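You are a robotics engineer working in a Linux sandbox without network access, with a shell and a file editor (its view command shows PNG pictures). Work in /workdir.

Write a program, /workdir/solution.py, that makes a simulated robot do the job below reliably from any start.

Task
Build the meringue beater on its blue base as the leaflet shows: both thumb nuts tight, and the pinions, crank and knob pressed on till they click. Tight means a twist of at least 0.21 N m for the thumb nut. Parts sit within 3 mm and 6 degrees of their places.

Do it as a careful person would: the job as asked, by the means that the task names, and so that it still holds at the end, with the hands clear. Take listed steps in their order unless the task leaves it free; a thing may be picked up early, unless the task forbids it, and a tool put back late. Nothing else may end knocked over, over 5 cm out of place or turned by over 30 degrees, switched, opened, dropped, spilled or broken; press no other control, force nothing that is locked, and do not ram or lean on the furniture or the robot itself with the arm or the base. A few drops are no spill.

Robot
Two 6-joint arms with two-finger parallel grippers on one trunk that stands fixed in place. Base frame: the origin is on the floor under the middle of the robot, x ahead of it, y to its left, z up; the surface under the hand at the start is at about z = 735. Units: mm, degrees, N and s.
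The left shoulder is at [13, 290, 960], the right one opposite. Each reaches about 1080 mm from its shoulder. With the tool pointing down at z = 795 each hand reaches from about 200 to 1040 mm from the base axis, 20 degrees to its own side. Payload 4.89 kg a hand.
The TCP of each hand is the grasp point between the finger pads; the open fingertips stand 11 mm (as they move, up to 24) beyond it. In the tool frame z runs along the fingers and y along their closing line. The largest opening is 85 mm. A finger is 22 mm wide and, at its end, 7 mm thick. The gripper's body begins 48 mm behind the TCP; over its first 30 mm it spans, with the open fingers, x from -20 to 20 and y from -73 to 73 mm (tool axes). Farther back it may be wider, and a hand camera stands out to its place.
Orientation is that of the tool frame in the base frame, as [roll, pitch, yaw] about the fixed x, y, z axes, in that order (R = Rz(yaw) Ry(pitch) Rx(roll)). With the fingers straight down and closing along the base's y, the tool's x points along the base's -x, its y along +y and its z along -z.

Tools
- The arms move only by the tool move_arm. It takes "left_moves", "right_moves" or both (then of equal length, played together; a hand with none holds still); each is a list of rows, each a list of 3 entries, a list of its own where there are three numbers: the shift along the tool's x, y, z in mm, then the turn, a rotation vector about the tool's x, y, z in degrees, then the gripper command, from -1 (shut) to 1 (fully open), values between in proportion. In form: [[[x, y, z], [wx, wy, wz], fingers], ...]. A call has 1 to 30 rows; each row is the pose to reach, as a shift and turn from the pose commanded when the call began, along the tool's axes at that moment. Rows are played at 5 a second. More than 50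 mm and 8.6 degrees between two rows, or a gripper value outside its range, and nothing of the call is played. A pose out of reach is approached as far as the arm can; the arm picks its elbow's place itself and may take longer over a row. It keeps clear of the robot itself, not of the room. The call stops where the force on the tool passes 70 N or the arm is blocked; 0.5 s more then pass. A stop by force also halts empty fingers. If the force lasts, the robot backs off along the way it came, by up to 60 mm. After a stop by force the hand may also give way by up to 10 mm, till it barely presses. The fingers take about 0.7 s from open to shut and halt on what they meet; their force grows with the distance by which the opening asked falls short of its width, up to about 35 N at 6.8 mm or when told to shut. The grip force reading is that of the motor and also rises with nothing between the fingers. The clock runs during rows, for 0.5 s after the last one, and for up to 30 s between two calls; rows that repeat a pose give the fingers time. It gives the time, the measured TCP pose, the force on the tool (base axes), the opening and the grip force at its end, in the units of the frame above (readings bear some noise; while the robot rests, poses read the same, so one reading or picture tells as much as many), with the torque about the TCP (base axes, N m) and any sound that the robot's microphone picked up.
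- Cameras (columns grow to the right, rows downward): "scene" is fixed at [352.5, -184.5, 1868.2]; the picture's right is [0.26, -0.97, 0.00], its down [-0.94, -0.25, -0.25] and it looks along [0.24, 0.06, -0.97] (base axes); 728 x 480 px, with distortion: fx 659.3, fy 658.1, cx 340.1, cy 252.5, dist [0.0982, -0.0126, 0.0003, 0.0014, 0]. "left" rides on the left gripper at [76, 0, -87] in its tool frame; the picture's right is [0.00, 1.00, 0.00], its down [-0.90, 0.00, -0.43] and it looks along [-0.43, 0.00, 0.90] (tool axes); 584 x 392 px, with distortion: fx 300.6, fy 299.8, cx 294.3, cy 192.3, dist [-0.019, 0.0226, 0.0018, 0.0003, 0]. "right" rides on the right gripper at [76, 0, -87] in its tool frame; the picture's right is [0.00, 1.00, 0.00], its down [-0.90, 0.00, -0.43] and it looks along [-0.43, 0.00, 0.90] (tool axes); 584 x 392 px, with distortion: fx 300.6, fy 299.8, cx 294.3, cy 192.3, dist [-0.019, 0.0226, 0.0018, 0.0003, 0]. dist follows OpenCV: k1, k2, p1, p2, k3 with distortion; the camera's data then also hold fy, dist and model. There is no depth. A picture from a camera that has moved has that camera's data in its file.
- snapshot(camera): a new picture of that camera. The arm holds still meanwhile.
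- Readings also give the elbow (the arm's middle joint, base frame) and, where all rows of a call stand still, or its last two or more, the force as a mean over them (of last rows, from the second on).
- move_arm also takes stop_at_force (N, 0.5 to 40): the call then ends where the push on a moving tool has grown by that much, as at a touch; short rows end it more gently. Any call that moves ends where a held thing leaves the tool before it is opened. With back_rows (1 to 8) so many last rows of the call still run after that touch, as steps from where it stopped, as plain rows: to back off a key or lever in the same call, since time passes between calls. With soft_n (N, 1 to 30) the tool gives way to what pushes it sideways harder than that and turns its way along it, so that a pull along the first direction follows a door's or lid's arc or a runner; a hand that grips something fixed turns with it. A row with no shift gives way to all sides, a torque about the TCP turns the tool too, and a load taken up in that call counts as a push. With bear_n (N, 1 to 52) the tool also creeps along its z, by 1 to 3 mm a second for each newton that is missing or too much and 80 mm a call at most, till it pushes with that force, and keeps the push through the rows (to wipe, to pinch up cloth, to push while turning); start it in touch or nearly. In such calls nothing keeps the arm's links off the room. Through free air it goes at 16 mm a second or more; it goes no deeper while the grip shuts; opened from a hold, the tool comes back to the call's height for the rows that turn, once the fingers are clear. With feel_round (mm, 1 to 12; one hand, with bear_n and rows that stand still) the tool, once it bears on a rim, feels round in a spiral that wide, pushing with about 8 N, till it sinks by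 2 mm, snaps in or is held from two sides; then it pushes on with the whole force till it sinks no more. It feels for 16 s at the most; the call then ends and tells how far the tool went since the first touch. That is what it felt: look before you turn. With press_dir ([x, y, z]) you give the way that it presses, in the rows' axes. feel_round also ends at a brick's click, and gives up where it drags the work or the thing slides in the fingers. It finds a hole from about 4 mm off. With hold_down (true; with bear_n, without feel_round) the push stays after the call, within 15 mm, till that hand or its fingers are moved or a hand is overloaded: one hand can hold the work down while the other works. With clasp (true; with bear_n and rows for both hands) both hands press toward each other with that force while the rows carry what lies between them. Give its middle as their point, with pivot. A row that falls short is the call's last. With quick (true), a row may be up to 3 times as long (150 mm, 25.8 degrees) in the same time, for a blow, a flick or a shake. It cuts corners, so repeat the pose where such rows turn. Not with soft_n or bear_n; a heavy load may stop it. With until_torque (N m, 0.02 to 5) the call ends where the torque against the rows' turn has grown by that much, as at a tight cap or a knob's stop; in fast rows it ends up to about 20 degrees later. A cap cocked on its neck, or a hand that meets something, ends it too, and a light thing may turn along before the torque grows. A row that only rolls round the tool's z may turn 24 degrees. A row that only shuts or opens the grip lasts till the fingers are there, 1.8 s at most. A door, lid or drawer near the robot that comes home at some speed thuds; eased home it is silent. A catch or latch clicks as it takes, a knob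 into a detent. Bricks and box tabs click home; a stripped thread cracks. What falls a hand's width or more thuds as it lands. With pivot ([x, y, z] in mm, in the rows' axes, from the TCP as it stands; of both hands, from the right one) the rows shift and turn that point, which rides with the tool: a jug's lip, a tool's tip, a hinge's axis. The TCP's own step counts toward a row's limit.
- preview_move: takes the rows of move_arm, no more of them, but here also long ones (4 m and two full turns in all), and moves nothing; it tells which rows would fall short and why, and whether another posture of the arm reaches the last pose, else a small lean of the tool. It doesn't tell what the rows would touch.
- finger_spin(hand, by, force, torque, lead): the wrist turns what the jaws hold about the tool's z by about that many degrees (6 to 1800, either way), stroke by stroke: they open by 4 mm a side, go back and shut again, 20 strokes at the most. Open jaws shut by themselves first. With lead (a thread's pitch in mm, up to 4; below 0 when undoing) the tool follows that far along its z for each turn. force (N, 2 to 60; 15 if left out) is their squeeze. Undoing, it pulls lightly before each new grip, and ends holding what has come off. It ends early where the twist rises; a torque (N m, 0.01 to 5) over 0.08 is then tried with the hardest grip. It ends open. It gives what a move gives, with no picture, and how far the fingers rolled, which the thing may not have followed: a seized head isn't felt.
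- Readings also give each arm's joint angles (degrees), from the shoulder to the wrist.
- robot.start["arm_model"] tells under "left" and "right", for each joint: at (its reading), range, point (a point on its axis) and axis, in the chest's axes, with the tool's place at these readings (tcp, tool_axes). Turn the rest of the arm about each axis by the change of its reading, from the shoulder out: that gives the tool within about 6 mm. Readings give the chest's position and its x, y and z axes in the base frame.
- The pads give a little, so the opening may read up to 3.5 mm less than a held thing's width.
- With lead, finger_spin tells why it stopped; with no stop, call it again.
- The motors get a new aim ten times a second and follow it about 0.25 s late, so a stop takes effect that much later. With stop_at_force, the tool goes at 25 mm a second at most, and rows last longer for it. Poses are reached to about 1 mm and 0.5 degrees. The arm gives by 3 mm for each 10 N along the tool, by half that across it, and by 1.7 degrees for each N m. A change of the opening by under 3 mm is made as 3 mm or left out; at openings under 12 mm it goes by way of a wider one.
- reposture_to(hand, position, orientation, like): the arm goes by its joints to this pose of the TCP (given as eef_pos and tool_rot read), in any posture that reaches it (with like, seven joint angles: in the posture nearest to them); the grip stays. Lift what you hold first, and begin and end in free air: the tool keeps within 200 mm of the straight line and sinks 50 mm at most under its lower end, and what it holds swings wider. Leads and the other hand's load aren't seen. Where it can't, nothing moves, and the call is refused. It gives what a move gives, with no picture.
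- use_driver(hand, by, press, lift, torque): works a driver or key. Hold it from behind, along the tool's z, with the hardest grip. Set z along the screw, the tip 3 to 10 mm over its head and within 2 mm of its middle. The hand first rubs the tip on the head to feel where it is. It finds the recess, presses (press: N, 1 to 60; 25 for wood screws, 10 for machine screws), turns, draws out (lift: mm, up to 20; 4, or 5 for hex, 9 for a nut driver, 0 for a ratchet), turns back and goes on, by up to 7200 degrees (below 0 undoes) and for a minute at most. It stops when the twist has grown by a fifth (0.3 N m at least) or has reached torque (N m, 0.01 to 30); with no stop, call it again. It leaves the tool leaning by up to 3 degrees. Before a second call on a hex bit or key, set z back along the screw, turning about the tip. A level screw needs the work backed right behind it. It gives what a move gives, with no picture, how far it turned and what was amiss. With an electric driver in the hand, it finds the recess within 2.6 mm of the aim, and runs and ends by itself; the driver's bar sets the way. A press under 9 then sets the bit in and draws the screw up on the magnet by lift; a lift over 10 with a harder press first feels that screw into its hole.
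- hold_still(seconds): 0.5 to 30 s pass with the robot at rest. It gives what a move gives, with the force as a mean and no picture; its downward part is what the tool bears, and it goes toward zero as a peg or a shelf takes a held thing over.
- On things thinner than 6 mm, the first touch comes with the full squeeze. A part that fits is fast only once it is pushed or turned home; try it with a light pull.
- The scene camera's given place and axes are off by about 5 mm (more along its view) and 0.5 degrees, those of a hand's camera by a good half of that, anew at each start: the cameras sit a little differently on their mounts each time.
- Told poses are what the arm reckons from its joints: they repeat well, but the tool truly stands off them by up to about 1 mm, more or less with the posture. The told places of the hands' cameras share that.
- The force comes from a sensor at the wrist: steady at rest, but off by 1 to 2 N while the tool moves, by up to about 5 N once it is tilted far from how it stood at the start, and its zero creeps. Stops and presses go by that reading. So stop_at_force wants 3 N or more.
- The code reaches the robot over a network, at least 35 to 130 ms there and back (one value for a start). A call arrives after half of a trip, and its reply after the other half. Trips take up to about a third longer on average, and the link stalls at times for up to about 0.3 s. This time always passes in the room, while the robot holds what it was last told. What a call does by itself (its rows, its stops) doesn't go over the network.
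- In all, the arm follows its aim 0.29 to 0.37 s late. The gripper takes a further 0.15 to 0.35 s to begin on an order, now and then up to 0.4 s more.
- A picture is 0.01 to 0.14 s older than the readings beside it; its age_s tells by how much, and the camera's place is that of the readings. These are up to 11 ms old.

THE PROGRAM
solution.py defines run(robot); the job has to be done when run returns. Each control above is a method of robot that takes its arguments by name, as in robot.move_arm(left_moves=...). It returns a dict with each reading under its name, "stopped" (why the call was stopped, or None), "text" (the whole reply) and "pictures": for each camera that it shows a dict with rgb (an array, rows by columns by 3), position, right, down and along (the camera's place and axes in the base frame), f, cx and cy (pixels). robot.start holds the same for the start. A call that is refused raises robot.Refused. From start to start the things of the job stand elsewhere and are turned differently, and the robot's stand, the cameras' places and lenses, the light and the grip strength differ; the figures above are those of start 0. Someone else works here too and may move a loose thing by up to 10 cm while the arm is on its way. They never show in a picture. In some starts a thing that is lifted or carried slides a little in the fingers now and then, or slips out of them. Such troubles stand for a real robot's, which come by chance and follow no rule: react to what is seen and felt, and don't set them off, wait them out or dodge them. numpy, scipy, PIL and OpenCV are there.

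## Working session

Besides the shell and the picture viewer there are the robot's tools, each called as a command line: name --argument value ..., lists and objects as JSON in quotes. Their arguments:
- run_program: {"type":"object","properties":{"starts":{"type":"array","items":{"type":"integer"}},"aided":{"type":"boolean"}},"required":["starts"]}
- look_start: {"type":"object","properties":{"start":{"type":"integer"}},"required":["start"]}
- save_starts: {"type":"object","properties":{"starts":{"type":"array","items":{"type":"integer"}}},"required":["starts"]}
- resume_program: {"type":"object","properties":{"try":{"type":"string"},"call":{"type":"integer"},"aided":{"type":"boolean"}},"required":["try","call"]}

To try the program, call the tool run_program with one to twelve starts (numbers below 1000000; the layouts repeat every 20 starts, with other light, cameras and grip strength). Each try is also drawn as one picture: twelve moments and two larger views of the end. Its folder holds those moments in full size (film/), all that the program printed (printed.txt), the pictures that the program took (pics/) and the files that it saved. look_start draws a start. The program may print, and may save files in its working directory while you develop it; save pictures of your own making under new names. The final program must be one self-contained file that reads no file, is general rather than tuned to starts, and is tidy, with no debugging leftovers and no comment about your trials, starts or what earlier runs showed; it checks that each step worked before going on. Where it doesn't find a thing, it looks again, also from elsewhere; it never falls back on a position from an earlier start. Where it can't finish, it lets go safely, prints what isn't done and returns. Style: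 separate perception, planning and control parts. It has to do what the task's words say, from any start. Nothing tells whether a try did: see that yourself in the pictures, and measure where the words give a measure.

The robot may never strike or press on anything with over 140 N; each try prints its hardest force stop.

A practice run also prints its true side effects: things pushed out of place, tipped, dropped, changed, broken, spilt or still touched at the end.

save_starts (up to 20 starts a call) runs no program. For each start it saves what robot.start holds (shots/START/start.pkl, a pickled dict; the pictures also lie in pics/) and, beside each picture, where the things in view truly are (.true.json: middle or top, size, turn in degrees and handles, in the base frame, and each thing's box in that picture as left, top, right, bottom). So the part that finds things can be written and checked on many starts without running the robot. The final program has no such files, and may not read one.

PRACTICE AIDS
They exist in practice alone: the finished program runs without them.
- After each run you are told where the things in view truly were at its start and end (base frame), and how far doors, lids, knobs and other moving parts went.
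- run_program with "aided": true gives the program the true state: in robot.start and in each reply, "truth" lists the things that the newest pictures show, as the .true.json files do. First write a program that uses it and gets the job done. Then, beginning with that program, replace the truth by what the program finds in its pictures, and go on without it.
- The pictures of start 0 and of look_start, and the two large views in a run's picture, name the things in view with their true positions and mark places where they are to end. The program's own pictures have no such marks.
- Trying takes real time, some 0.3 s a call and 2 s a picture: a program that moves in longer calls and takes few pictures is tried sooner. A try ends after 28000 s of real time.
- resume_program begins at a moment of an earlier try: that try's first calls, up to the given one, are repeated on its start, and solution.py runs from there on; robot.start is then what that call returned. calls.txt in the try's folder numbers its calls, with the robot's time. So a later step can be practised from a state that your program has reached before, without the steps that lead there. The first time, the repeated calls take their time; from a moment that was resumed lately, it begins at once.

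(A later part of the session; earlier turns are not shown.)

run_program --starts '[300,302,304,307]' --aided true

```text
start 300: the program ran to its end; ended at 1451 s after 588 calls; force stops 0; side effects: none; picture: runs/039_start300/film.png
truly, at the start (base frame, mm): beater base middle [681.0, -56.0, 829.0], turned -89.0 degrees; beater jar middle [477.0, 150.0, 791.0], turned 88.0 degrees; jar seal middle [720.0, 151.0, 741.0], turned -96.0 degrees; gear deck middle [731.0, -306.0, 752.0], turned -93.0 degrees; beater whisk middle [577.0, 204.0, 752.0], turned -123.0 degrees; beater whisk middle [784.0, 182.0, 805.0], turned -165.0 degrees; red drive gear middle [525.0, -447.0, 763.0], turned 151.0 degrees; gear bridge middle [615.0, -304.0, 754.0], turned -90.0 degrees; brass pinion middle [578.0, 68.0, 743.0], turned 165.0 degrees; brass pinion middle [565.0, -131.0, 743.0], turned 48.0 degrees; thumb nut middle [572.0, 160.0, 743.0], turned -10.0 degrees; thumb nut middle [521.0, -8.0, 743.0], turned 145.0 degrees; beater crank middle [410.0, -201.0, 744.0], turned 50.0 degrees; wooden crank knob middle [816.0, 394.0, 746.0], turned -92.0 degrees; bridge rest middle [609.0, -304.0, 743.0], turned -90.0 degrees; whisk rack middle [685.0, 305.0, 800.0], turned -90.0 degrees
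truly, at the end (base frame, mm): beater base middle [681.0, -56.0, 829.0], turned -89.0 degrees; beater jar middle [681.0, -56.0, 806.0], turned 58.0 degrees; gear deck middle [680.0, -56.0, 884.0], turned -89.0 degrees; beater whisk middle [669.0, -77.0, 829.0], turned -12.0 degrees; beater whisk middle [668.0, -35.0, 829.0], turned -134.0 degrees; red drive gear middle [701.0, -56.0, 897.0], turned 166.0 degrees; gear bridge middle [693.0, -56.0, 904.0], turned -89.0 degrees; brass pinion middle [668.0, -35.0, 891.0], turned -175.0 degrees; brass pinion middle [669.0, -77.0, 891.0], turned 27.0 degrees; thumb nut middle [572.0, 160.0, 743.0], turned -10.0 degrees; thumb nut middle [521.0, -8.0, 743.0], turned 145.0 degrees; beater crank middle [410.0, -201.0, 744.0], turned 50.0 degrees; wooden crank knob middle [816.0, 394.0, 746.0], turned -92.0 degrees
Trouble: the whisk cannot be taken that way.
Trouble: the whisk cannot be taken that way.
Not done: left thumb nut, right thumb nut, crank, knob.
sim 1451s cpu 238s pics 150

start 302: the program ran to its end; ended at 1220 s after 498 calls; force stops 0; side effects: none; picture: runs/039_start302/film.png
truly, at the start (base frame, mm): beater base middle [823.0, -26.0, 829.0], turned -89.0 degrees; beater jar middle [716.0, 166.0, 791.0], turned -84.0 degrees; jar seal middle [887.0, 164.0, 741.0], turned -93.0 degrees; gear deck middle [890.0, -285.0, 752.0], turned -90.0 degrees; beater whisk middle [923.0, 236.0, 805.0], turned -117.0 degrees; beater whisk middle [733.0, 262.0, 805.0], turned -87.0 degrees; red drive gear middle [607.0, -424.0, 763.0], turned 162.0 degrees; gear bridge middle [774.0, -271.0, 754.0], turned -78.0 degrees; brass pinion middle [555.0, 74.0, 743.0], turned -98.0 degrees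; brass pinion middle [710.0, 67.0, 743.0], turned 72.0 degrees; thumb nut middle [616.0, 8.0, 743.0], turned 83.0 degrees; thumb nut middle [694.0, -82.0, 743.0], turned 106.0 degrees; beater crank middle [594.0, -49.0, 744.0], turned -158.0 degrees; wooden crank knob middle [497.0, 185.0, 746.0], turned -154.0 degrees; gear block middle [687.0, -225.0, 744.0], turned -90.0 degrees; bridge rest middle [769.0, -272.0, 743.0], turned -78.0 degrees
truly, at the end (base frame, mm): beater base middle [823.0, -26.0, 829.0], turned -89.0 degrees; beater jar middle [823.0, -26.0, 806.0], turned -109.0 degrees; gear deck middle [822.0, -26.0, 884.0], turned -89.0 degrees; beater whisk middle [811.0, -47.0, 829.0], turned -167.0 degrees; beater whisk middle [810.0, -4.0, 829.0], turned -56.0 degrees; red drive gear middle [842.0, -25.0, 897.0], turned -179.0 degrees; gear bridge middle [834.0, -26.0, 904.0], turned -89.0 degrees; brass pinion middle [810.0, -4.0, 891.0], turned 1.0 degrees; brass pinion middle [811.0, -47.0, 891.0], turned 120.0 degrees; thumb nut middle [616.0, 8.0, 743.0], turned 83.0 degrees; thumb nut middle [694.0, -82.0, 743.0], turned 106.0 degrees; beater crank middle [594.0, -49.0, 744.0], turned -158.0 degrees; wooden crank knob middle [497.0, 185.0, 746.0], turned -154.0 degrees
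Trouble: the whisk slipped out of the fingers.
Trouble: the bridge slipped out of the fingers.
Not done: left thumb nut, right thumb nut, crank, knob.
sim 1220s cpu 215s pics 135

start 304: the program ran to its end; ended at 969 s after 415 calls; force stops 0; side effects: none; picture: runs/039_start304/film.png
truly, at the start (base frame, mm): beater base middle [700.0, -33.0, 829.0], turned -91.0 degrees; beater jar middle [513.0, 371.0, 791.0], turned 79.0 degrees; jar seal middle [679.0, 190.0, 741.0], turned -88.0 degrees; gear deck middle [737.0, -310.0, 752.0], turned -85.0 degrees; beater whisk middle [490.0, 217.0, 805.0], turned 7.0 degrees; beater whisk middle [695.0, 372.0, 805.0], turned -41.0 degrees; red drive gear middle [447.0, -35.0, 763.0], turned 51.0 degrees; gear bridge middle [615.0, -298.0, 754.0], turned -84.0 degrees; brass pinion middle [461.0, -156.0, 743.0], turned 165.0 degrees; brass pinion middle [531.0, 143.0, 743.0], turned -9.0 degrees; thumb nut middle [420.0, -211.0, 743.0], turned -52.0 degrees; thumb nut middle [462.0, -336.0, 743.0], turned 21.0 degrees; beater crank middle [570.0, -51.0, 744.0], turned 33.0 degrees; wooden crank knob middle [568.0, 23.0, 746.0], turned -5.0 degrees; bridge rest middle [610.0, -299.0, 743.0], turned -84.0 degrees; gear block middle [537.0, -225.0, 744.0], turned -90.0 degrees
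truly, at the end (base frame, mm): beater base middle [700.0, -33.0, 829.0], turned -91.0 degrees; beater jar middle [700.0, -32.0, 806.0], turned 34.0 degrees; jar seal middle [700.0, -32.0, 860.0], turned -102.0 degrees; gear deck middle [701.0, -33.0, 884.0], turned -91.0 degrees; beater whisk middle [689.0, -12.0, 829.0], turned -3.0 degrees; beater whisk middle [689.0, -53.0, 829.0], turned -146.0 degrees; red drive gear middle [721.0, -33.0, 897.0], turned 14.0 degrees; gear bridge middle [509.0, 261.0, 738.0], turned -118.0 degrees; brass pinion middle [689.0, -53.0, 891.0], turned -177.0 degrees; brass pinion middle [689.0, -12.0, 891.0], turned -43.0 degrees; thumb nut middle [420.0, -211.0, 743.0], turned -52.0 degrees; thumb nut middle [462.0, -336.0, 743.0], turned 21.0 degrees; beater crank middle [570.0, -51.0, 744.0], turned 33.0 degrees; wooden crank knob middle [568.0, 23.0, 746.0], turned -5.0 degrees
Trouble: the bridge has swung in the fingers.
Trouble: the bridge cannot be set down that way.
Trouble: the bridge cannot be set down that way.
Trouble: the bridge cannot be set down that way.
Trouble: the bridge cannot be set down that way.
Trouble: the bridge cannot be set down that way.
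Gave up: the bridge cannot be set down that way.
Trouble: the bridge cannot be set down that way.
Trouble: the bridge cannot be set down that way.
Trouble: the bridge cannot be set down that way.
Trouble: the bridge cannot be set down that way.
Trouble: the bridge cannot be set down that way.
Trouble: the bridge cannot be set down that way.
ARMPRESS hardest press of base, trunk or arm so far: 97 N
Not done: bridge, left thumb nut, right thumb nut, crank, knob.
sim 969s cpu 149s pics 100

start 307: the program ran to its end; ended at 1278 s after 514 calls; force stops 0; side effects: none; picture: runs/039_start307/film.png
truly, at the start (base frame, mm): beater base middle [762.0, -101.0, 829.0], turned 170.0 degrees; beater jar middle [454.0, 202.0, 791.0], turned 58.0 degrees; jar seal middle [763.0, 97.0, 741.0], turned -6.0 degrees; gear deck middle [836.0, -300.0, 752.0], turned -86.0 degrees; beater whisk middle [805.0, 375.0, 805.0], turned -165.0 degrees; beater whisk middle [598.0, 8.0, 805.0], turned 146.0 degrees; red drive gear middle [598.0, -400.0, 763.0], turned -153.0 degrees; gear bridge middle [707.0, -349.0, 754.0], turned -88.0 degrees; brass pinion middle [686.0, 195.0, 743.0], turned 157.0 degrees; brass pinion middle [534.0, -252.0, 743.0], turned -104.0 degrees; thumb nut middle [551.0, -173.0, 743.0], turned -76.0 degrees; thumb nut middle [555.0, -121.0, 743.0], turned -63.0 degrees; beater crank middle [603.0, -189.0, 744.0], turned -87.0 degrees; wooden crank knob middle [617.0, 277.0, 746.0], turned 68.0 degrees; gear block middle [637.0, -275.0, 744.0], turned -90.0 degrees; bridge rest middle [701.0, -349.0, 743.0], turned -88.0 degrees
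truly, at the end (base frame, mm): beater base middle [762.0, -101.0, 829.0], turned 170.0 degrees; beater jar middle [763.0, -101.0, 806.0], turned 19.0 degrees; jar seal middle [763.0, -101.0, 860.0], turned -27.0 degrees; gear deck middle [763.0, -101.0, 884.0], turned 170.0 degrees; beater whisk middle [744.0, -86.0, 829.0], turned 86.0 degrees; beater whisk middle [786.0, -93.0, 829.0], turned 165.0 degrees; red drive gear middle [759.0, -121.0, 897.0], turned -55.0 degrees; gear bridge middle [606.0, 148.0, 738.0], turned 28.0 degrees; brass pinion middle [744.0, -86.0, 891.0], turned 85.0 degrees; brass pinion middle [786.0, -93.0, 891.0], turned -86.0 degrees; thumb nut middle [551.0, -173.0, 743.0], turned -76.0 degrees; thumb nut middle [555.0, -121.0, 743.0], turned -63.0 degrees; beater crank middle [603.0, -189.0, 744.0], turned -87.0 degrees; wooden crank knob middle [617.0, 277.0, 746.0], turned 68.0 degrees
Trouble: the bridge has swung in the fingers.
Trouble: the bridge cannot be set down that way.
Trouble: the bridge cannot be set down that way.
Trouble: the bridge cannot be set down that way.
Trouble: the bridge cannot be set down that way.
Trouble: the bridge cannot be set down that way.
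Gave up: the bridge cannot be set down that way.
Trouble: the bridge cannot be set down that way.
Trouble: the bridge cannot be set down that way.
Trouble: the bridge cannot be set down that way.
Trouble: the bridge cannot be set down that way.
Trouble: the bridge cannot be set down that way.
Trouble: the bridge cannot be set down that way.
ARMPRESS hardest press of base, trunk or arm so far: 71 N
Not done: bridge, left thumb nut, right thumb nut, crank, knob.
sim 1278s cpu 194s pics 128
```

```bash
cd /workdir; for s in 300 302 304 307; do echo == $s; sed -n '/CARRY bridge/,$p' runs/039_start$s/log.txt | grep -v "detect\|located\|refit\|recover\|shut\|cannot be set" | cut -c1-175 | head -62; done | head -c 24000
```

```text
== 300
 730.6 CARRY bridge R lean 0 cost 21 from [ 614.8 -304.6] to [420. 120.   0.] h0.0 t0.0
 758.7   took bridge lean 0 r [ 615.1 -304.6  773.2] w47.5 F[0.1 0.2 1.2] load [ 603.2 -304.5   15.6] h-90.4 t0.1
 766.4 TURN sight p83 [([421.0, 132.0, 783.0], -1.0, 0)] (array([421.3, 132.2, 782.6]), 0)
 771.6    touch short 2.7 r [419.5 131.6 757.2] w47.5 F[-0.2 -0.1  0.2] load [419.5 120.   -0.4] h0.1 t0.4
 771.6   let go r [419.5 131.6 757.2] w47.5 F[-0.2 -0.1  0.2] load [419.5 120.   -0.4] h0.1 t0.4
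 791.7 TURN state True [419.8 120.1  -0.2] h-0.3 t0.0 [([420.0, 132.0, 738.0], 0.0, 0)]
 791.7 CARRY bridge L lean 0 cost 29 from [419.9 131.8] to [460. 320.   0.] h90.0 t0.0
 824.6   took bridge lean 0 l [419.1 132.5 757.8] w47.5 F[ 0.  -0.3 -0.3] load [419.9 120.3  -0.1] h-0.3 t0.1
 833.5 TURN sight p89 [([448.0, 320.0, 783.0], 90.0, 0)] (array([448.3, 320.6, 783.1]), 0)
 838.6    touch short 3.3 l [448.2 318.7 758. ] w47.5 F[ 0.  -0.3 -0.4] load [459.9 319.4   0.3] h90.0 t0.1
 838.6   let go l [448.2 318.7 758. ] w47.5 F[ 0.  -0.3 -0.4] load [459.9 319.4   0.3] h90.0 t0.1
 853.6 TURN state True [459.9 319.6   0.1] h90.1 t0.0 [([448.0, 319.0, 738.0], 90.0, 0)]
 853.6 CARRY bridge R lean 55 cost 20 from [448.2 319.6] to [486.1 365.2  84.5] h60.0 t120.0
 896.1   took bridge lean 55 r [459.2 235.6 757.8] w28.1 F[ 0.5 -0.2  2.6] load [459.  319.2  -0.3] h90.0 t0.1
 904.8 TURN sight p95 [([494.0, 358.0, 864.0], 60.0, 120)] (array([494.1, 357.7, 863.4]), 120)
 914.6 TURN before letting go p96 [([478.0, 329.0, 787.0], 61.0, 149)]
 914.6   let go r [426.2 260.3 823. ] w27.5 F[-0.4 -0.5  2.3] load [457.2 313.7  27. ] h60.0 t120.0
 934.7 TURN state False [464.1 330.2  -0.1] h-119.3 t0.1 [([474.0, 324.0, 738.0], 61.0, 180)]
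 945.8 TURN state True [464.1 330.   -0. ] h-119.2 t0.0 [([474.0, 324.0, 738.0], 61.0, 180)]
 945.8 CARRY bridge L lean 0 cost 29 from [474.3 324.2] to [420. 120.   0.] h90.0 t0.0
 978.8   took bridge lean 0 l [474.1 324.5 757.2] w47.5 F[ 0.6 -0.2 -0.6] load [464.2 330.3  -0.2] h-119.2 t0.1
 986.9 TURN sight p104 [([408.0, 120.0, 783.0], -90.0, 180)] (array([408.2, 120.5, 782.9]), 0)
 992.0    touch short 2.8 l [408.6 119.8 757. ] w47.5 F[-0.2 -0.1  0.3] load [420.3 119.5  -0.3] h90.0 t0.1
 992.0   let go l [408.6 119.8 757. ] w47.5 F[-0.2 -0.1  0.3] load [420.3 119.5  -0.3] h90.0 t0.1
1010.8 TURN state True [420.1 119.4   0.2] h89.7 t0.1 []
1010.8 CARRY bridge R lean 55 cost 19 from [408.4 119.5] to [486.1 365.2  84.5] h60.0 t120.0
1044.6   took bridge lean 55 r [419.5  36.5 758.8] w28.1 F[0.5 0.  2.6] load [419.7 119.5  -0.4] h89.7 t0.1
1055.4 TURN sight p110 [([494.0, 357.0, 863.0], -120.0, 60)] (array([494.7, 357.2, 862.4]), 120)
1065.1 TURN before letting go p111 [([478.0, 330.0, 787.0], -119.0, 31)]
1065.1   let go r [425.5 260.6 821.5] w27.5 F[-0.6 -0.2  1.5] load [457.4 315.1  27.3] h59.7 t120.7
1076.6    OFF [ 3.  -1.2 -1.6] [ 307.  -448.8 1081.6] 25 time: 1076.6|left_eef_pos: [309.7, 449.5, 1079.4]|left_tool_rot: [-179.8, 0.4, 179.7]|left_ft_force: [-0.2, -0.4, -1.1
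1089.6 TURN state False [460.4 331.6  -0.1] h-118.6 t0.1 [([470.0, 326.0, 738.0], -119.0, 0)]
1100.6 TURN state True [460.3 331.6  -0.1] h-118.6 t0.0 [([470.0, 326.0, 738.0], -119.0, 0)]
1100.6 CARRY bridge L lean 0 cost 29 from [470.5 326. ] to [420. 120.   0.] h90.0 t0.0
1133.8   took bridge lean 0 l [470.  326.2 758.3] w47.5 F[-0.3 -0.1  2.5] load [460.2 331.7  -0.2] h-118.6 t0.1
1144.2 TURN sight p119 [([409.0, 120.0, 784.0], 90.0, 0)] (array([408.9, 120. , 783.4]), 0)
1149.3    touch short 2.8 l [408.2 120.4 758.2] w47.5 F[ 0.  -0.2 -0.4] load [419.8 120.2  -0.3] h89.7 t0.3
1149.3   let go l [408.2 120.4 758.2] w47.5 F[ 0.  -0.2 -0.4] load [419.8 120.2  -0.3] h89.7 t0.3
1170.5 TURN state True [419.8 120.5   0.1] h89.6 t0.1 [([408.0, 120.0, 738.0], 90.0, 0)]
1170.5 CARRY bridge R lean 55 cost 19 from [408.1 120.6] to [486.1 365.2  84.5] h60.0 t120.0
1204.9   took bridge lean 55 r [418.4  36.9 758.2] w28.1 F[0.3 0.4 1.3] load [419.  120.3  -0.2] h89.5 t0.1
1213.7 TURN sight p125 [([494.0, 357.0, 863.0], 61.0, 120)] (array([494.3, 357.5, 862.7]), 120)
1223.6 TURN before letting go p126 [([476.0, 328.0, 784.0], 61.0, 151)]
1223.6   let go r [424.  258.1 818. ] w27.5 F[-0.3 -0.5  1.4] load [455.5 311.8  22.5] h59.7 t120.3
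1234.8    OFF [ 2.7 -1.  -2.3] [ 307.3 -449.  1082.3] 24 time: 1234.8|left_eef_pos: [309.3, 450.6, 1080.0]|left_tool_rot: [179.8, 0.0, 179.8]|left_ft_force: [0.0, -0.2, -0.9]|
1245.9 TURN state False [458.9 331.2  -0. ] h-116.5 t0.0 [([469.0, 326.0, 738.0], 63.0, 180)]
1256.9 TURN state True [458.9 331.5   0.1] h-116.4 t0.0 [([469.0, 326.0, 738.0], 63.0, 180)]
1256.9 CARRY bridge L lean 0 cost 29 from [469.4 326.2] to [420. 120.   0.] h90.0 t0.0
1289.5   took bridge lean 0 l [469.3 326.1 757.6] w47.5 F[-0.2  0.3 -0.6] load [458.8 331.4  -0.1] h-116.5 t0.1
1297.7 TURN sight p134 [([408.0, 120.0, 783.0], -90.0, 179)] (array([408.2, 120.2, 782.4]), 0)
1302.8    touch short 3.0 l [408.1 119.9 757.7] w47.5 F[ 0.2  0.2 -0.5] load [419.8 119.8  -0. ] h90.0 t0.3
1302.8   let go l [408.1 119.9 757.7] w47.5 F[ 0.2  0.2 -0.5] load [419.8 119.8  -0. ] h90.0 t0.3
1321.8 TURN state True [419.6 119.9   0.4] h89.7 t0.0 [([408.0, 120.0, 738.0], -90.0, 180)]
1321.8 CARRY bridge R lean 55 cost 19 from [407.9 120. ] to [486.1 365.2  84.5] h60.0 t120.0
1354.9   took bridge lean 55 r [418.8  36.5 757.8] w28.1 F[0.8 0.  1.3] load [419.  120.   -0.3] h89.8 t0.1
1363.6    p140 in hand [-1.7  0.2  2.1] [-0.1  0.   0.1] sup 0.74
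1363.6 TURN sight p140 [([495.0, 357.0, 864.0], -119.0, 60)] (array([496.3, 359. , 863.7]), 120)
1373.6 TURN before letting go p141 [([475.0, 326.0, 784.0], -118.0, 29)]
1373.6   let go r [422.7 256.5 817.3] w27.5 F[-0.5 -0.6  1.6] load [455.2 312.4  22.5] h59.9 t120.3
1396.1 TURN state False [461.9 327.8  -0.1] h-118.8 t0.0 [([471.0, 322.0, 738.0], -119.0, 0)]
1396.1 CARRY bridge L lean 0 cost 10 from [472.1 322.1] to seat
1424.3   took bridge lean 0 l [472.  322.4 757.6] w47.5 F[ 0.3 -0.1 -0.1] load [461.8 328.   -0.2] h-118.8 t0.1
== 302
 586.2 CARRY bridge R lean 0 cost 22 from [ 774.5 -270.7] to [ 580. -400.    0.] h0.0 t0.0
 613.2   took bridge lean 0 r [ 774.9 -271.2  774. ] w47.5 F[0.1 0.1 0.3] load [ 763.2 -273.4   16.1] h-78.4 t0.1
 619.6 TURN sight p68 [([579.0, -388.0, 783.0], 0.0, 0)] (array([ 579.2, -387.7,  782.8]), 0)
 624.8    touch short 3.4 r [ 581.3 -388.   758. ] w47.5 F[0.  0.  0.8] load [ 580.8 -399.7    0.3] h-0.1 t0.1
 624.8   let go r [ 581.3 -388.   758. ] w47.5 F[0.  0.  0.8] load [ 580.8 -399.7    0.3] h-0.1 t0.1
 638.0 TURN state True [ 580.8 -399.4   -0. ] h-0.1 t0.1 [([581.0, -388.0, 738.0], 0.0, 0)]
 638.0 CARRY bridge R lean 55 cost 20 from [ 580.8 -387.7] to [705.2 206.1  84.5] h-150.0 t120.0
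 669.9   took bridge lean 55 r [ 664.5 -399.7  759.1] w27.9 F[3.1 0.8 1.7] load [ 580.8 -399.8    0.3] h-0.2 t0.1
 684.3    p74 in hand [ 2.3 -0.6  3.3] [ 0.  -8.6 -0. ] sup 0.60
 684.3 TURN sight p74 [([707.0, 220.0, 865.0], -152.0, 127)] (array([707.1, 220.8, 865.7]), 129)
 695.3 TURN before letting go p75 [([663.0, 191.0, 764.0], -153.0, 164)]
 695.3   let go r [583.3 133.7 787.7] w26.0 F[-0.4  2.5  1.8] load [637.9 166.4 -15.2] h-149.6 t120.1
 706.0    OFF [ 1.8 -2.5 -1.3] [ 308.2 -447.5 1081.3] 22 time: 706.0|left_eef_pos: [309.8, 449.6, 1079.1]|left_tool_rot: [180.0, 0.1, 179.8]|left_ft_force: [-0.6, 0.7, 0.0]|le
 718.2 TURN state False [665.7 179.9  -0.2] h27.6 t0.0 []
 729.3 TURN state True [665.9 179.6  -0.2] h27.6 t0.0 []
 729.3 CARRY bridge L lean 55 cost 20 from [660.5 190. ] to [712.2 180.   84.5] h-0.0 t120.0
 761.9   took bridge lean 55 l [591.9 140.7 757.8] w27.9 F[ 2.  -0.4  0.1] load [665.8 179.9  -0.4] h27.6 t0.0
 770.8    p83 in hand [-1.3 -0.2  2.1] [ 0.1  0.  -0.1] sup 0.65
 770.8 TURN sight p83 [([710.0, 168.0, 864.0], 180.0, 59)] (array([711.7, 167.4, 863.4]), 120)
 780.5 TURN before letting go p84 [([674.0, 170.0, 786.0], -179.0, 31)]
 780.5   let go l [589.2 180.7 823.3] w27.5 F[ 1.3 -0.5 -0.9] load [653.3 179.9  27.5] h-0.2 t119.8
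 795.1 TURN state False [669.8 184.   -0.4] h-179.5 t0.0 [([670.0, 172.0, 738.0], -179.0, 0)]
 806.6 TURN state True [669.9 184.   -0.1] h-179.4 t0.0 [([670.0, 172.0, 738.0], -179.0, 0)]
 806.6 CARRY bridge L lean 0 cost 29 from [670.  172.3] to [660. 180.   0.] h-90.0 t0.0
 841.0   took bridge lean 0 l [669.9 173.  757.5] w47.5 F[-1.   0.6  1. ] load [669.9 184.   -0.5] h-179.4 t0.0
 847.5 TURN sight p92 [([672.0, 180.0, 783.0], -90.0, 0)] (array([671.5, 179.3, 782.4]), 0)
 852.7    touch short 2.7 l [672.  180.  757.5] w47.5 F[-0.7  0.9  0.5] load [660.3 180.   -0.3] h-89.7 t0.1
 852.7   let go l [672.  180.  757.5] w47.5 F[-0.7  0.9  0.5] load [660.3 180.   -0.3] h-89.7 t0.1
 867.6 TURN state True [660.  179.7  -0. ] h-89.7 t0.0 [([672.0, 180.0, 738.0], -90.0, 0)]
 867.6 CARRY bridge L lean 55 cost 19 from [671.6 179.7] to [712.2 180.   84.5] h-0.0 t120.0
 904.5   took bridge lean 55 l [659.3 263.6 758.2] w27.9 F[-1.7 -0.3  0.6] load [660.1 179.9  -0.3] h-89.7 t0.1
 908.8    STOP stopped in row 5 (left hand): the held thing left the tool; the commanded pose is now the measured one 
 908.8 TROUBLE the bridge slipped out of the fingers
 908.8 TURN before letting go p98 [([646.0, 218.0, 738.0], -87.0, 0)]
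 908.8   let go l [659.4 262.2 915. ] w0.0 F[-1.1 -0.7 -0.3] load [658.7 179.8 152.5] h-91.8 t4.8
 952.7 TURN state True [633.7 216.9  -0.1] h-86.8 t0.0 [([646.0, 218.0, 738.0], -87.0, 0)]
 952.7 CARRY bridge L lean 55 cost 19 from [645.4 217.5] to [645.2 406.1  84.5] h30.0 t120.0
 986.9   took bridge lean 55 l [629.2 301.1 758.3] w27.9 F[-0.8 -0.3  0.4] load [633.8 217.   -0.1] h-86.8 t0.1
 995.9    p110 in hand [-3.6  0.3  4. ] [-0.1 -0.   0.1] sup 0.67
 995.9 TURN sight p110 [([651.0, 396.0, 864.0], 31.0, 122)] (array([653.9, 397.9, 864.2]), 120)
1005.5 TURN before letting go p111 [([616.0, 378.0, 786.0], 32.0, 150)]
1005.5   let go l [535.7 343.3 821.5] w27.3 F[ 2.8  0.1 -0.4] load [594.8 376.9  27.5] h29.7 t120.4
1020.4 TURN state False [604.3 385.1  -0.2] h-148.2 t0.0 [([610.0, 375.0, 738.0], 32.0, 180)]
1031.6 TURN state True [604.2 385.1  -0.2] h-148.3 t0.0 [([610.0, 375.0, 738.0], 32.0, 180)]
1031.6 CARRY bridge L lean 0 cost 29 from [610.3 375.2] to [660. 180.   0.] h-90.0 t0.0
1063.0   took bridge lean 0 l [610.5 374.7 756.8] w47.5 F[-0.9  1.1  2.1] load [604.4 385.1  -0.5] h-148.2 t0.0
1069.0 TURN sight p119 [([672.0, 180.0, 784.0], 90.0, 180)] (array([671.7, 179.5, 783.6]), 0)
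1074.1    touch short 2.5 l [672.  179.5 756.7] w47.5 F[-0.3  1.3  1.3] load [660.3 179.9  -0.5] h-89.9 t0.2
1074.1   let go l [672.  179.5 756.7] w47.5 F[-0.3  1.3  1.3] load [660.3 179.9  -0.5] h-89.9 t0.2
1088.5 TURN state True [660.3 179.6  -0.1] h-90.2 t0.0 [([672.0, 180.0, 738.0], 90.0, 180)]
1088.5 CARRY bridge L lean 55 cost 19 from [672.  179.5] to [712.2 180.   84.5] h-0.0 t120.0
1123.8   took bridge lean 55 l [659.8 263.7 758.5] w27.9 F[-1.8  0.   0.3] load [660.3 179.7   0.1] h-90.2 t0.1
1133.1    p125 in hand [-1.7 -0.1  2.1] [ 0.  0. -0.] sup 0.64
1133.1 TURN sight p125 [([711.0, 168.0, 863.0], 180.0, 59)] (array([713.2, 167.8, 863.5]), 120)
1142.8 TURN before letting go p126 [([674.0, 171.0, 786.0], -178.0, 30)]
1142.8   let go l [588.3 181.3 822. ] w27.3 F[ 1.1 -0.5 -1. ] load [653.  181.1  26.3] h0.6 t119.9
1157.4 TURN state False [667.9 183.3  -0.4] h-178.5 t0.0 [([668.0, 172.0, 738.0], -179.0, 0)]
1157.4 CARRY bridge R lean 0 cost 11 from [668.2 171.7] to seat
1191.8   took bridge lean 0 r [668.  171.3 758.2] w47.5 F[0.5 0.5 0.7] load [668.  183.4   0.5] h-178.5 t0.1
1200.1    p132 seat True [ 0.1 -0.2 -0.8] base [822.4 -25.9  -1.3] h-89.1 t0.0 
1200.1 TURN sight p132 [([834.0, -25.0, 955.0], -89.0, 0)] (array([834.3, -25.2, 955.9]), 0)
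1202.3    p133 seat True [0.  0.3 0.2] base [822.4 -25.7  -1.1] h-89.0 t0.0 
== 304
 564.0 CARRY bridge R lean 0 cost 22 from [ 614.8 -298.1] to [400.   0.   0.] h0.0 t0.0
 590.7   took bridge lean 0 r [ 614.4 -298.9  773.3] w47.7 F[-0.4  0.4  0.3] load [ 603.1 -299.8   15.6] h-83.8 t0.1
 597.2 TURN sight p71 [([401.0, 12.0, 784.0], 0.0, 0)] (array([400.2,  12.1, 783.6]), 0)
 602.1    touch short 2.7 r [400.3  11.4 757.2] w47.7 F[-0.4  0.6  0.9] load [400.   -0.2  -0.4] h0.2 t0.2
 602.1   let go r [400.3  11.4 757.2] w47.7 F[-0.4  0.6  0.9] load [400.   -0.2  -0.4] h0.2 t0.2
 627.7 TURN state True [400.3   0.4   0. ] h0.2 t0.1 [([400.0, 12.0, 738.0], 0.0, 0)]
 627.7 CARRY bridge L lean 0 cost 30 from [400.3  12.1] to [460. 200.   0.] h90.0 t0.0
 667.1   took bridge lean 0 l [400.5  11.9 758.4] w47.7 F[-0.9  1.   3.2] load [400.5   0.2  -0.1] h0.2 t0.1
 673.7 TURN sight p77 [([449.0, 200.0, 782.0], 90.0, 0)] (array([448.5, 200.6, 782.1]), 0)
 678.7    touch short 2.9 l [448.3 200.1 758.3] w47.7 F[-1.3 -0.3  0.4] load [460.  200.1  -0.1] h90.2 t0.1
 678.7   let go l [448.3 200.1 758.3] w47.7 F[-1.3 -0.3  0.4] load [460.  200.1  -0.1] h90.2 t0.1
 693.3 TURN state True [459.7 199.3   0.2] h90.2 t0.1 [([448.0, 199.0, 738.0], 90.0, 0)]
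 693.3 CARRY bridge R lean 55 cost 20 from [448.  199.3] to [486.1 245.2  84.5] h60.0 t120.0
 737.7   took bridge lean 55 r [460.  115.7 758.3] w27.9 F[-1.1 -4.5  2.3] load [459.3 199.3  -0.1] h90.3 t0.1
 747.1    p83 in hand [-3.  -0.   3.4] [-0. -0.  0.] sup 0.76
 747.1 TURN sight p83 [([497.0, 239.0, 864.0], 60.0, 121)] (array([497.8, 240.7, 864.1]), 120)
 756.6 TURN before letting go p84 [([475.0, 206.0, 786.0], 62.0, 149)]
 756.6   let go r [423.2 136.8 822.1] w27.6 F[-1.6 -2.3  0.2] load [456.7 194.1  27.7] h59.8 t120.1
 780.5 TURN state False [461.  207.5  -0.1] h-118.5 t0.1 [([471.0, 202.0, 738.0], 61.0, 180)]
 791.5 TURN state True [460.8 207.5  -0. ] h-118.5 t0.1 [([471.0, 202.0, 738.0], 61.0, 180)]
 791.5 CARRY bridge L lean 0 cost 29 from [471.1 201.8] to [460. 200.   0.] h90.0 t0.0
 825.8   took bridge lean 0 l [471.3 202.2 757.6] w47.7 F[-1.1 -0.1  0.2] load [461.1 207.9   0.3] h-118.6 t0.1
 833.7 TURN sight p92 [([448.0, 200.0, 783.0], -90.0, 180)] (array([447.8, 200.1, 783.3]), 0)
 838.5    touch short 3.6 l [447.7 200.2 757.8] w47.7 F[-0.1 -0.2 -0.2] load [459.5 200.1   0.6] h89.8 t0.2
 838.5   let go l [447.7 200.2 757.8] w47.7 F[-0.1 -0.2 -0.2] load [459.5 200.1   0.6] h89.8 t0.2
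 853.1 TURN state True [459.5 200.4   0.1] h90.2 t0.1 [([448.0, 200.0, 738.0], -90.0, 180)]
 853.1 CARRY bridge R lean 55 cost 20 from [447.8 200.4] to [486.1 245.2  84.5] h60.0 t120.0
 897.7   took bridge lean 55 r [459.4 116.9 759.4] w27.9 F[-1.1 -4.3  1.9] load [458.9 200.2   0.3] h90.2 t0.1
 906.9    p98 in hand [0.9 0.2 0.4] [ -0.1 -12.2   0. ] sup 0.74
 906.9 TROUBLE the bridge has swung in the fingers
 956.8    ARMPRESS hardest press of base, trunk or arm so far: 97 N right [454.9 190.4 806.7]
 956.8    STOP stopped in row 15 (right hand): the arm was blocked (forearm on something outside); the commanded pose is now the measured one 1
 956.8    touch short 71.7 r [454.9 190.4 806.7] w26.7 F[-1.5 -3.2  0.1] load [491.7 255.1  20.2] h60.6 t132.3
 956.8 TURN before letting go p99 [([510.0, 265.0, 778.0], -118.0, 25)]
 956.8   let go r [454.9 190.4 806.7] w26.7 F[-1.5 -3.2  0.1] load [491.7 255.1  20.2] h60.6 t132.3
 969.4 END
== 307
 579.6 CARRY bridge R lean 0 cost 21 from [ 707.5 -349.3] to [ 520. -420.    0.] h180.0 t0.0
 604.6   took bridge lean 0 r [ 706.7 -348.2  773.9] w47.6 F[-1.8 -1.7  1.1] load [ 695.3 -349.2   16.4] h-87.6 t0.0
 611.3 TURN sight p69 [([519.0, -432.0, 783.0], -180.0, 0)] (array([ 519.7, -432.1,  783.6]), 0)
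 616.4    touch short 3.5 r [ 520.4 -431.2  757.9] w47.6 F[ 0.6 -1.3 -0.3] load [ 520.  -419.5    0.5] h-179.9 t0.3
 616.4   let go r [ 520.4 -431.2  757.9] w47.6 F[ 0.6 -1.3 -0.3] load [ 520.  -419.5    0.5] h-179.9 t0.3
 630.0 TURN state True [ 520.1 -419.6    0.5] h-179.7 t0.0 [([520.0, -431.0, 738.0], -180.0, 0)]
 630.0 CARRY bridge R lean 0 cost 30 from [ 520.  -431.3] to [ 520. -420.    0.] h-90.0 t0.0
 663.1   took bridge lean 0 r [ 520.2 -430.7  758.4] w47.6 F[-1.1 -0.9  3. ] load [ 520.1 -419.6    0.6] h-179.7 t0.0
 669.7 TURN sight p75 [([532.0, -420.0, 782.0], -90.0, 0)] (array([ 532.2, -419.9,  782.9]), 0)
 674.7    touch short 3.9 r [ 531.3 -419.8  758.5] w47.6 F[-0.7 -1.6  1.1] load [ 519.6 -420.     0.8] h-89.7 t0.2
 674.7   let go r [ 531.3 -419.8  758.5] w47.6 F[-0.7 -1.6  1.1] load [ 519.6 -420.     0.8] h-89.7 t0.2
 690.8 TURN state True [ 520.2 -420.2    0.2] h-89.9 t0.0 [([531.0, -420.0, 738.0], -90.0, 0)]
 690.8 CARRY bridge R lean 55 cost 20 from [ 531.8 -420.2] to [546.1 465.2  84.5] h60.0 t120.0
 722.5   took bridge lean 55 r [ 519.5 -335.7  759.2] w27.6 F[-0.8 -1.1  0.2] load [ 520.  -420.     0.4] h-89.9 t0.1
 732.4    p81 in hand [-3.7  0.1  4.2] [-0. -0.  0.] sup 0.67
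 732.4 TURN sight p81 [([556.0, 459.0, 863.0], 60.0, 121)] (array([558.2, 461.7, 863.7]), 120)
 742.3 TURN before letting go p82 [([533.0, 424.0, 783.0], 61.0, 151)]
 742.3   let go r [480.5 353.1 817.5] w27.2 F[-0.1 -0.6 -0.2] load [514.6 411.7  22.9] h60.1 t119.9
 766.0 TURN state False [518.3 425.9  -0.3] h-119.0 t0.0 [([529.0, 420.0, 738.0], 61.0, 180)]
 777.2 TURN state True [517.9 425.8  -0.3] h-119.0 t0.0 [([529.0, 420.0, 738.0], 61.0, 180)]
 777.2 CARRY bridge L lean 0 cost 30 from [528.1 420.1] to [520. 420.   0.] h-90.0 t0.0
 811.3   took bridge lean 0 l [528.6 420.3 756.9] w47.6 F[-0.5 -0.8  1.7] load [518.3 426.1  -0.7] h-119.0 t0.1
 815.8 TURN sight p90 [([532.0, 420.0, 784.0], 90.0, 179)] (array([531.7, 420. , 783.3]), 0)
 821.1    touch short 2.6 l [531.9 420.3 757. ] w47.6 F[-0.6 -0.8  1.5] load [520.2 420.4  -0.5] h-90.1 t0.0
 821.1   let go l [531.9 420.3 757. ] w47.6 F[-0.6 -0.8  1.5] load [520.2 420.4  -0.5] h-90.1 t0.0
 835.8 TURN state True [520.4 420.   -0. ] h-90.4 t0.0 []
 835.8 CARRY bridge R lean 55 cost 20 from [532.1 419.9] to [585.2 126.1  84.5] h-150.0 t120.0
 880.6   took bridge lean 55 r [520.  336.2 759.4] w28.0 F[-0.1 -1.  -1. ] load [520.7 419.8   0.7] h-90.3 t0.1
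 889.2    p96 in hand [-1.8 -0.2  2.8] [ 0.1  0.  -0. ] sup 0.67
 889.2 TURN sight p96 [([579.0, 135.0, 863.0], 30.0, 60)] (array([581. , 136.7, 863.5]), 120)
 899.0 TURN before letting go p97 [([547.0, 115.0, 786.0], 29.0, 31)]
 899.0   let go r [478.5  62.7 821.7] w27.6 F[ 0.3 -0.9  0. ] load [535.2  96.   27. ] h-149.6 t120.2
 909.7    OFF [ 2.8 -1.9 -1.7] [ 307.2 -448.1 1081.7] 20 time: 909.7|left_eef_pos: [310.0, 449.7, 1079.8]|left_tool_rot: [-179.8, 0.0, 180.0]|left_ft_force: [0.2, -0.3, 1.0]|l
 926.4 TURN state False [549.5 100.6   0. ] h29.7 t0.0 [([544.0, 110.0, 738.0], 30.0, 0)]
 955.4 TURN state True [549.4 100.4   0.2] h29.7 t0.0 [([544.0, 110.0, 738.0], 30.0, 0)]
 955.4 CARRY bridge R lean 0 cost 30 from [543.6 110.6] to [ 520. -420.    0.] h-90.0 t0.0
 987.1   took bridge lean 0 r [544.3 110.2 757.7] w47.6 F[-0.4 -1.  -0.8] load [549.8 100.1   0.7] h29.6 t0.1
 995.3 TURN sight p105 [([531.0, -420.0, 782.0], -90.0, 0)] (array([ 531.3, -420. ,  782.4]), 0)
1000.4    touch short 3.6 r [ 532.3 -420.1  757.6] w47.6 F[-0.1 -1.5  0.2] load [ 520.6 -419.8    0.6] h-90.0 t0.1
1000.4   let go r [ 532.3 -420.1  757.6] w47.6 F[-0.1 -1.5  0.2] load [ 520.6 -419.8    0.6] h-90.0 t0.1
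1014.7 TURN state True [ 520.8 -419.4    0.1] h-89.7 t0.0 [([532.0, -420.0, 738.0], -90.0, 0)]
1014.7 CARRY bridge R lean 55 cost 20 from [ 532.5 -419.4] to [546.1 465.2  84.5] h60.0 t120.0
1046.0   took bridge lean 55 r [ 520.  -335.9  758.2] w28.0 F[-1.3  0.   0.1] load [ 520.7 -419.6    0.2] h-89.8 t0.1
1055.7    p111 in hand [-3.6  0.2  4.1] [-0.1 -0.   0. ] sup 0.63
1055.7 TURN sight p111 [([557.0, 459.0, 862.0], 60.0, 122)] (array([559. , 461.4, 863.6]), 120)
1065.8 TURN before letting go p112 [([534.0, 424.0, 782.0], 62.0, 152)]
1065.8   let go r [481.3 353.5 816.4] w27.6 F[-0.1 -0.7 -0.4] load [515.1 411.3  21.7] h60.0 t119.9
1091.6 TURN state False [520.2 425.4  -0.2] h-119.2 t0.0 [([531.0, 419.0, 738.0], 61.0, 180)]
1102.4 TURN state True [519.9 425.4  -0.1] h-119.1 t0.0 [([531.0, 419.0, 738.0], 61.0, 180)]
1102.4 CARRY bridge L lean 0 cost 30 from [530.  419.6] to [520. 420.   0.] h-90.0 t0.0
1134.4   took bridge lean 0 l [530.1 419.9 756.5] w47.6 F[-1.1 -0.8  1.7] load [520.2 425.6  -0.6] h-119.1 t0.1
1139.1 TURN sight p120 [([532.0, 420.0, 783.0], 90.0, 180)] (array([531.6, 419.8, 783. ]), 0)
1144.4    touch short 2.5 l [531.9 420.  756.5] w47.6 F[-0.7 -0.3  0.6] load [520.2 420.1  -0.5] h-90.1 t0.1
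1144.4   let go l [531.9 420.  756.5] w47.6 F[-0.7 -0.3  0.6] load [520.2 420.1  -0.5] h-90.1 t0.1
1158.9 TURN state True [520.5 420.    0.1] h-89.9 t0.1 [([533.0, 420.0, 738.0], 90.0, 180)]
1158.9 CARRY bridge R lean 55 cost 20 from [532.2 419.9] to [585.2 126.1  84.5] h-150.0 t120.0
1202.2   took bridge lean 55 r [521.3 335.9 759.8] w27.6 F[-0.4 -0.1 -1.1] load [520.8 419.6   0.9] h-89.9 t0.1
1212.7    p126 in hand [-2.6 -0.6  3. ] [  0.1 -20.9  -0. ] sup 0.69
1212.7 TROUBLE the bridge has swung in the fingers
1263.4    ARMPRESS hardest press of base, trunk or arm so far: 71 N right [532.4  94.2 793.9]
1263.4    STOP stopped in row 15 (right hand): the arm was blocked (forearm on something outside); the commanded pose is now the measured one 1
1263.4    touch short 58.9 r [532.4  94.2 793.9] w27.2 F[ 0.5 -0.7 -1.1] load [607.  135.3  16.7] h-151.2 t140.5
```

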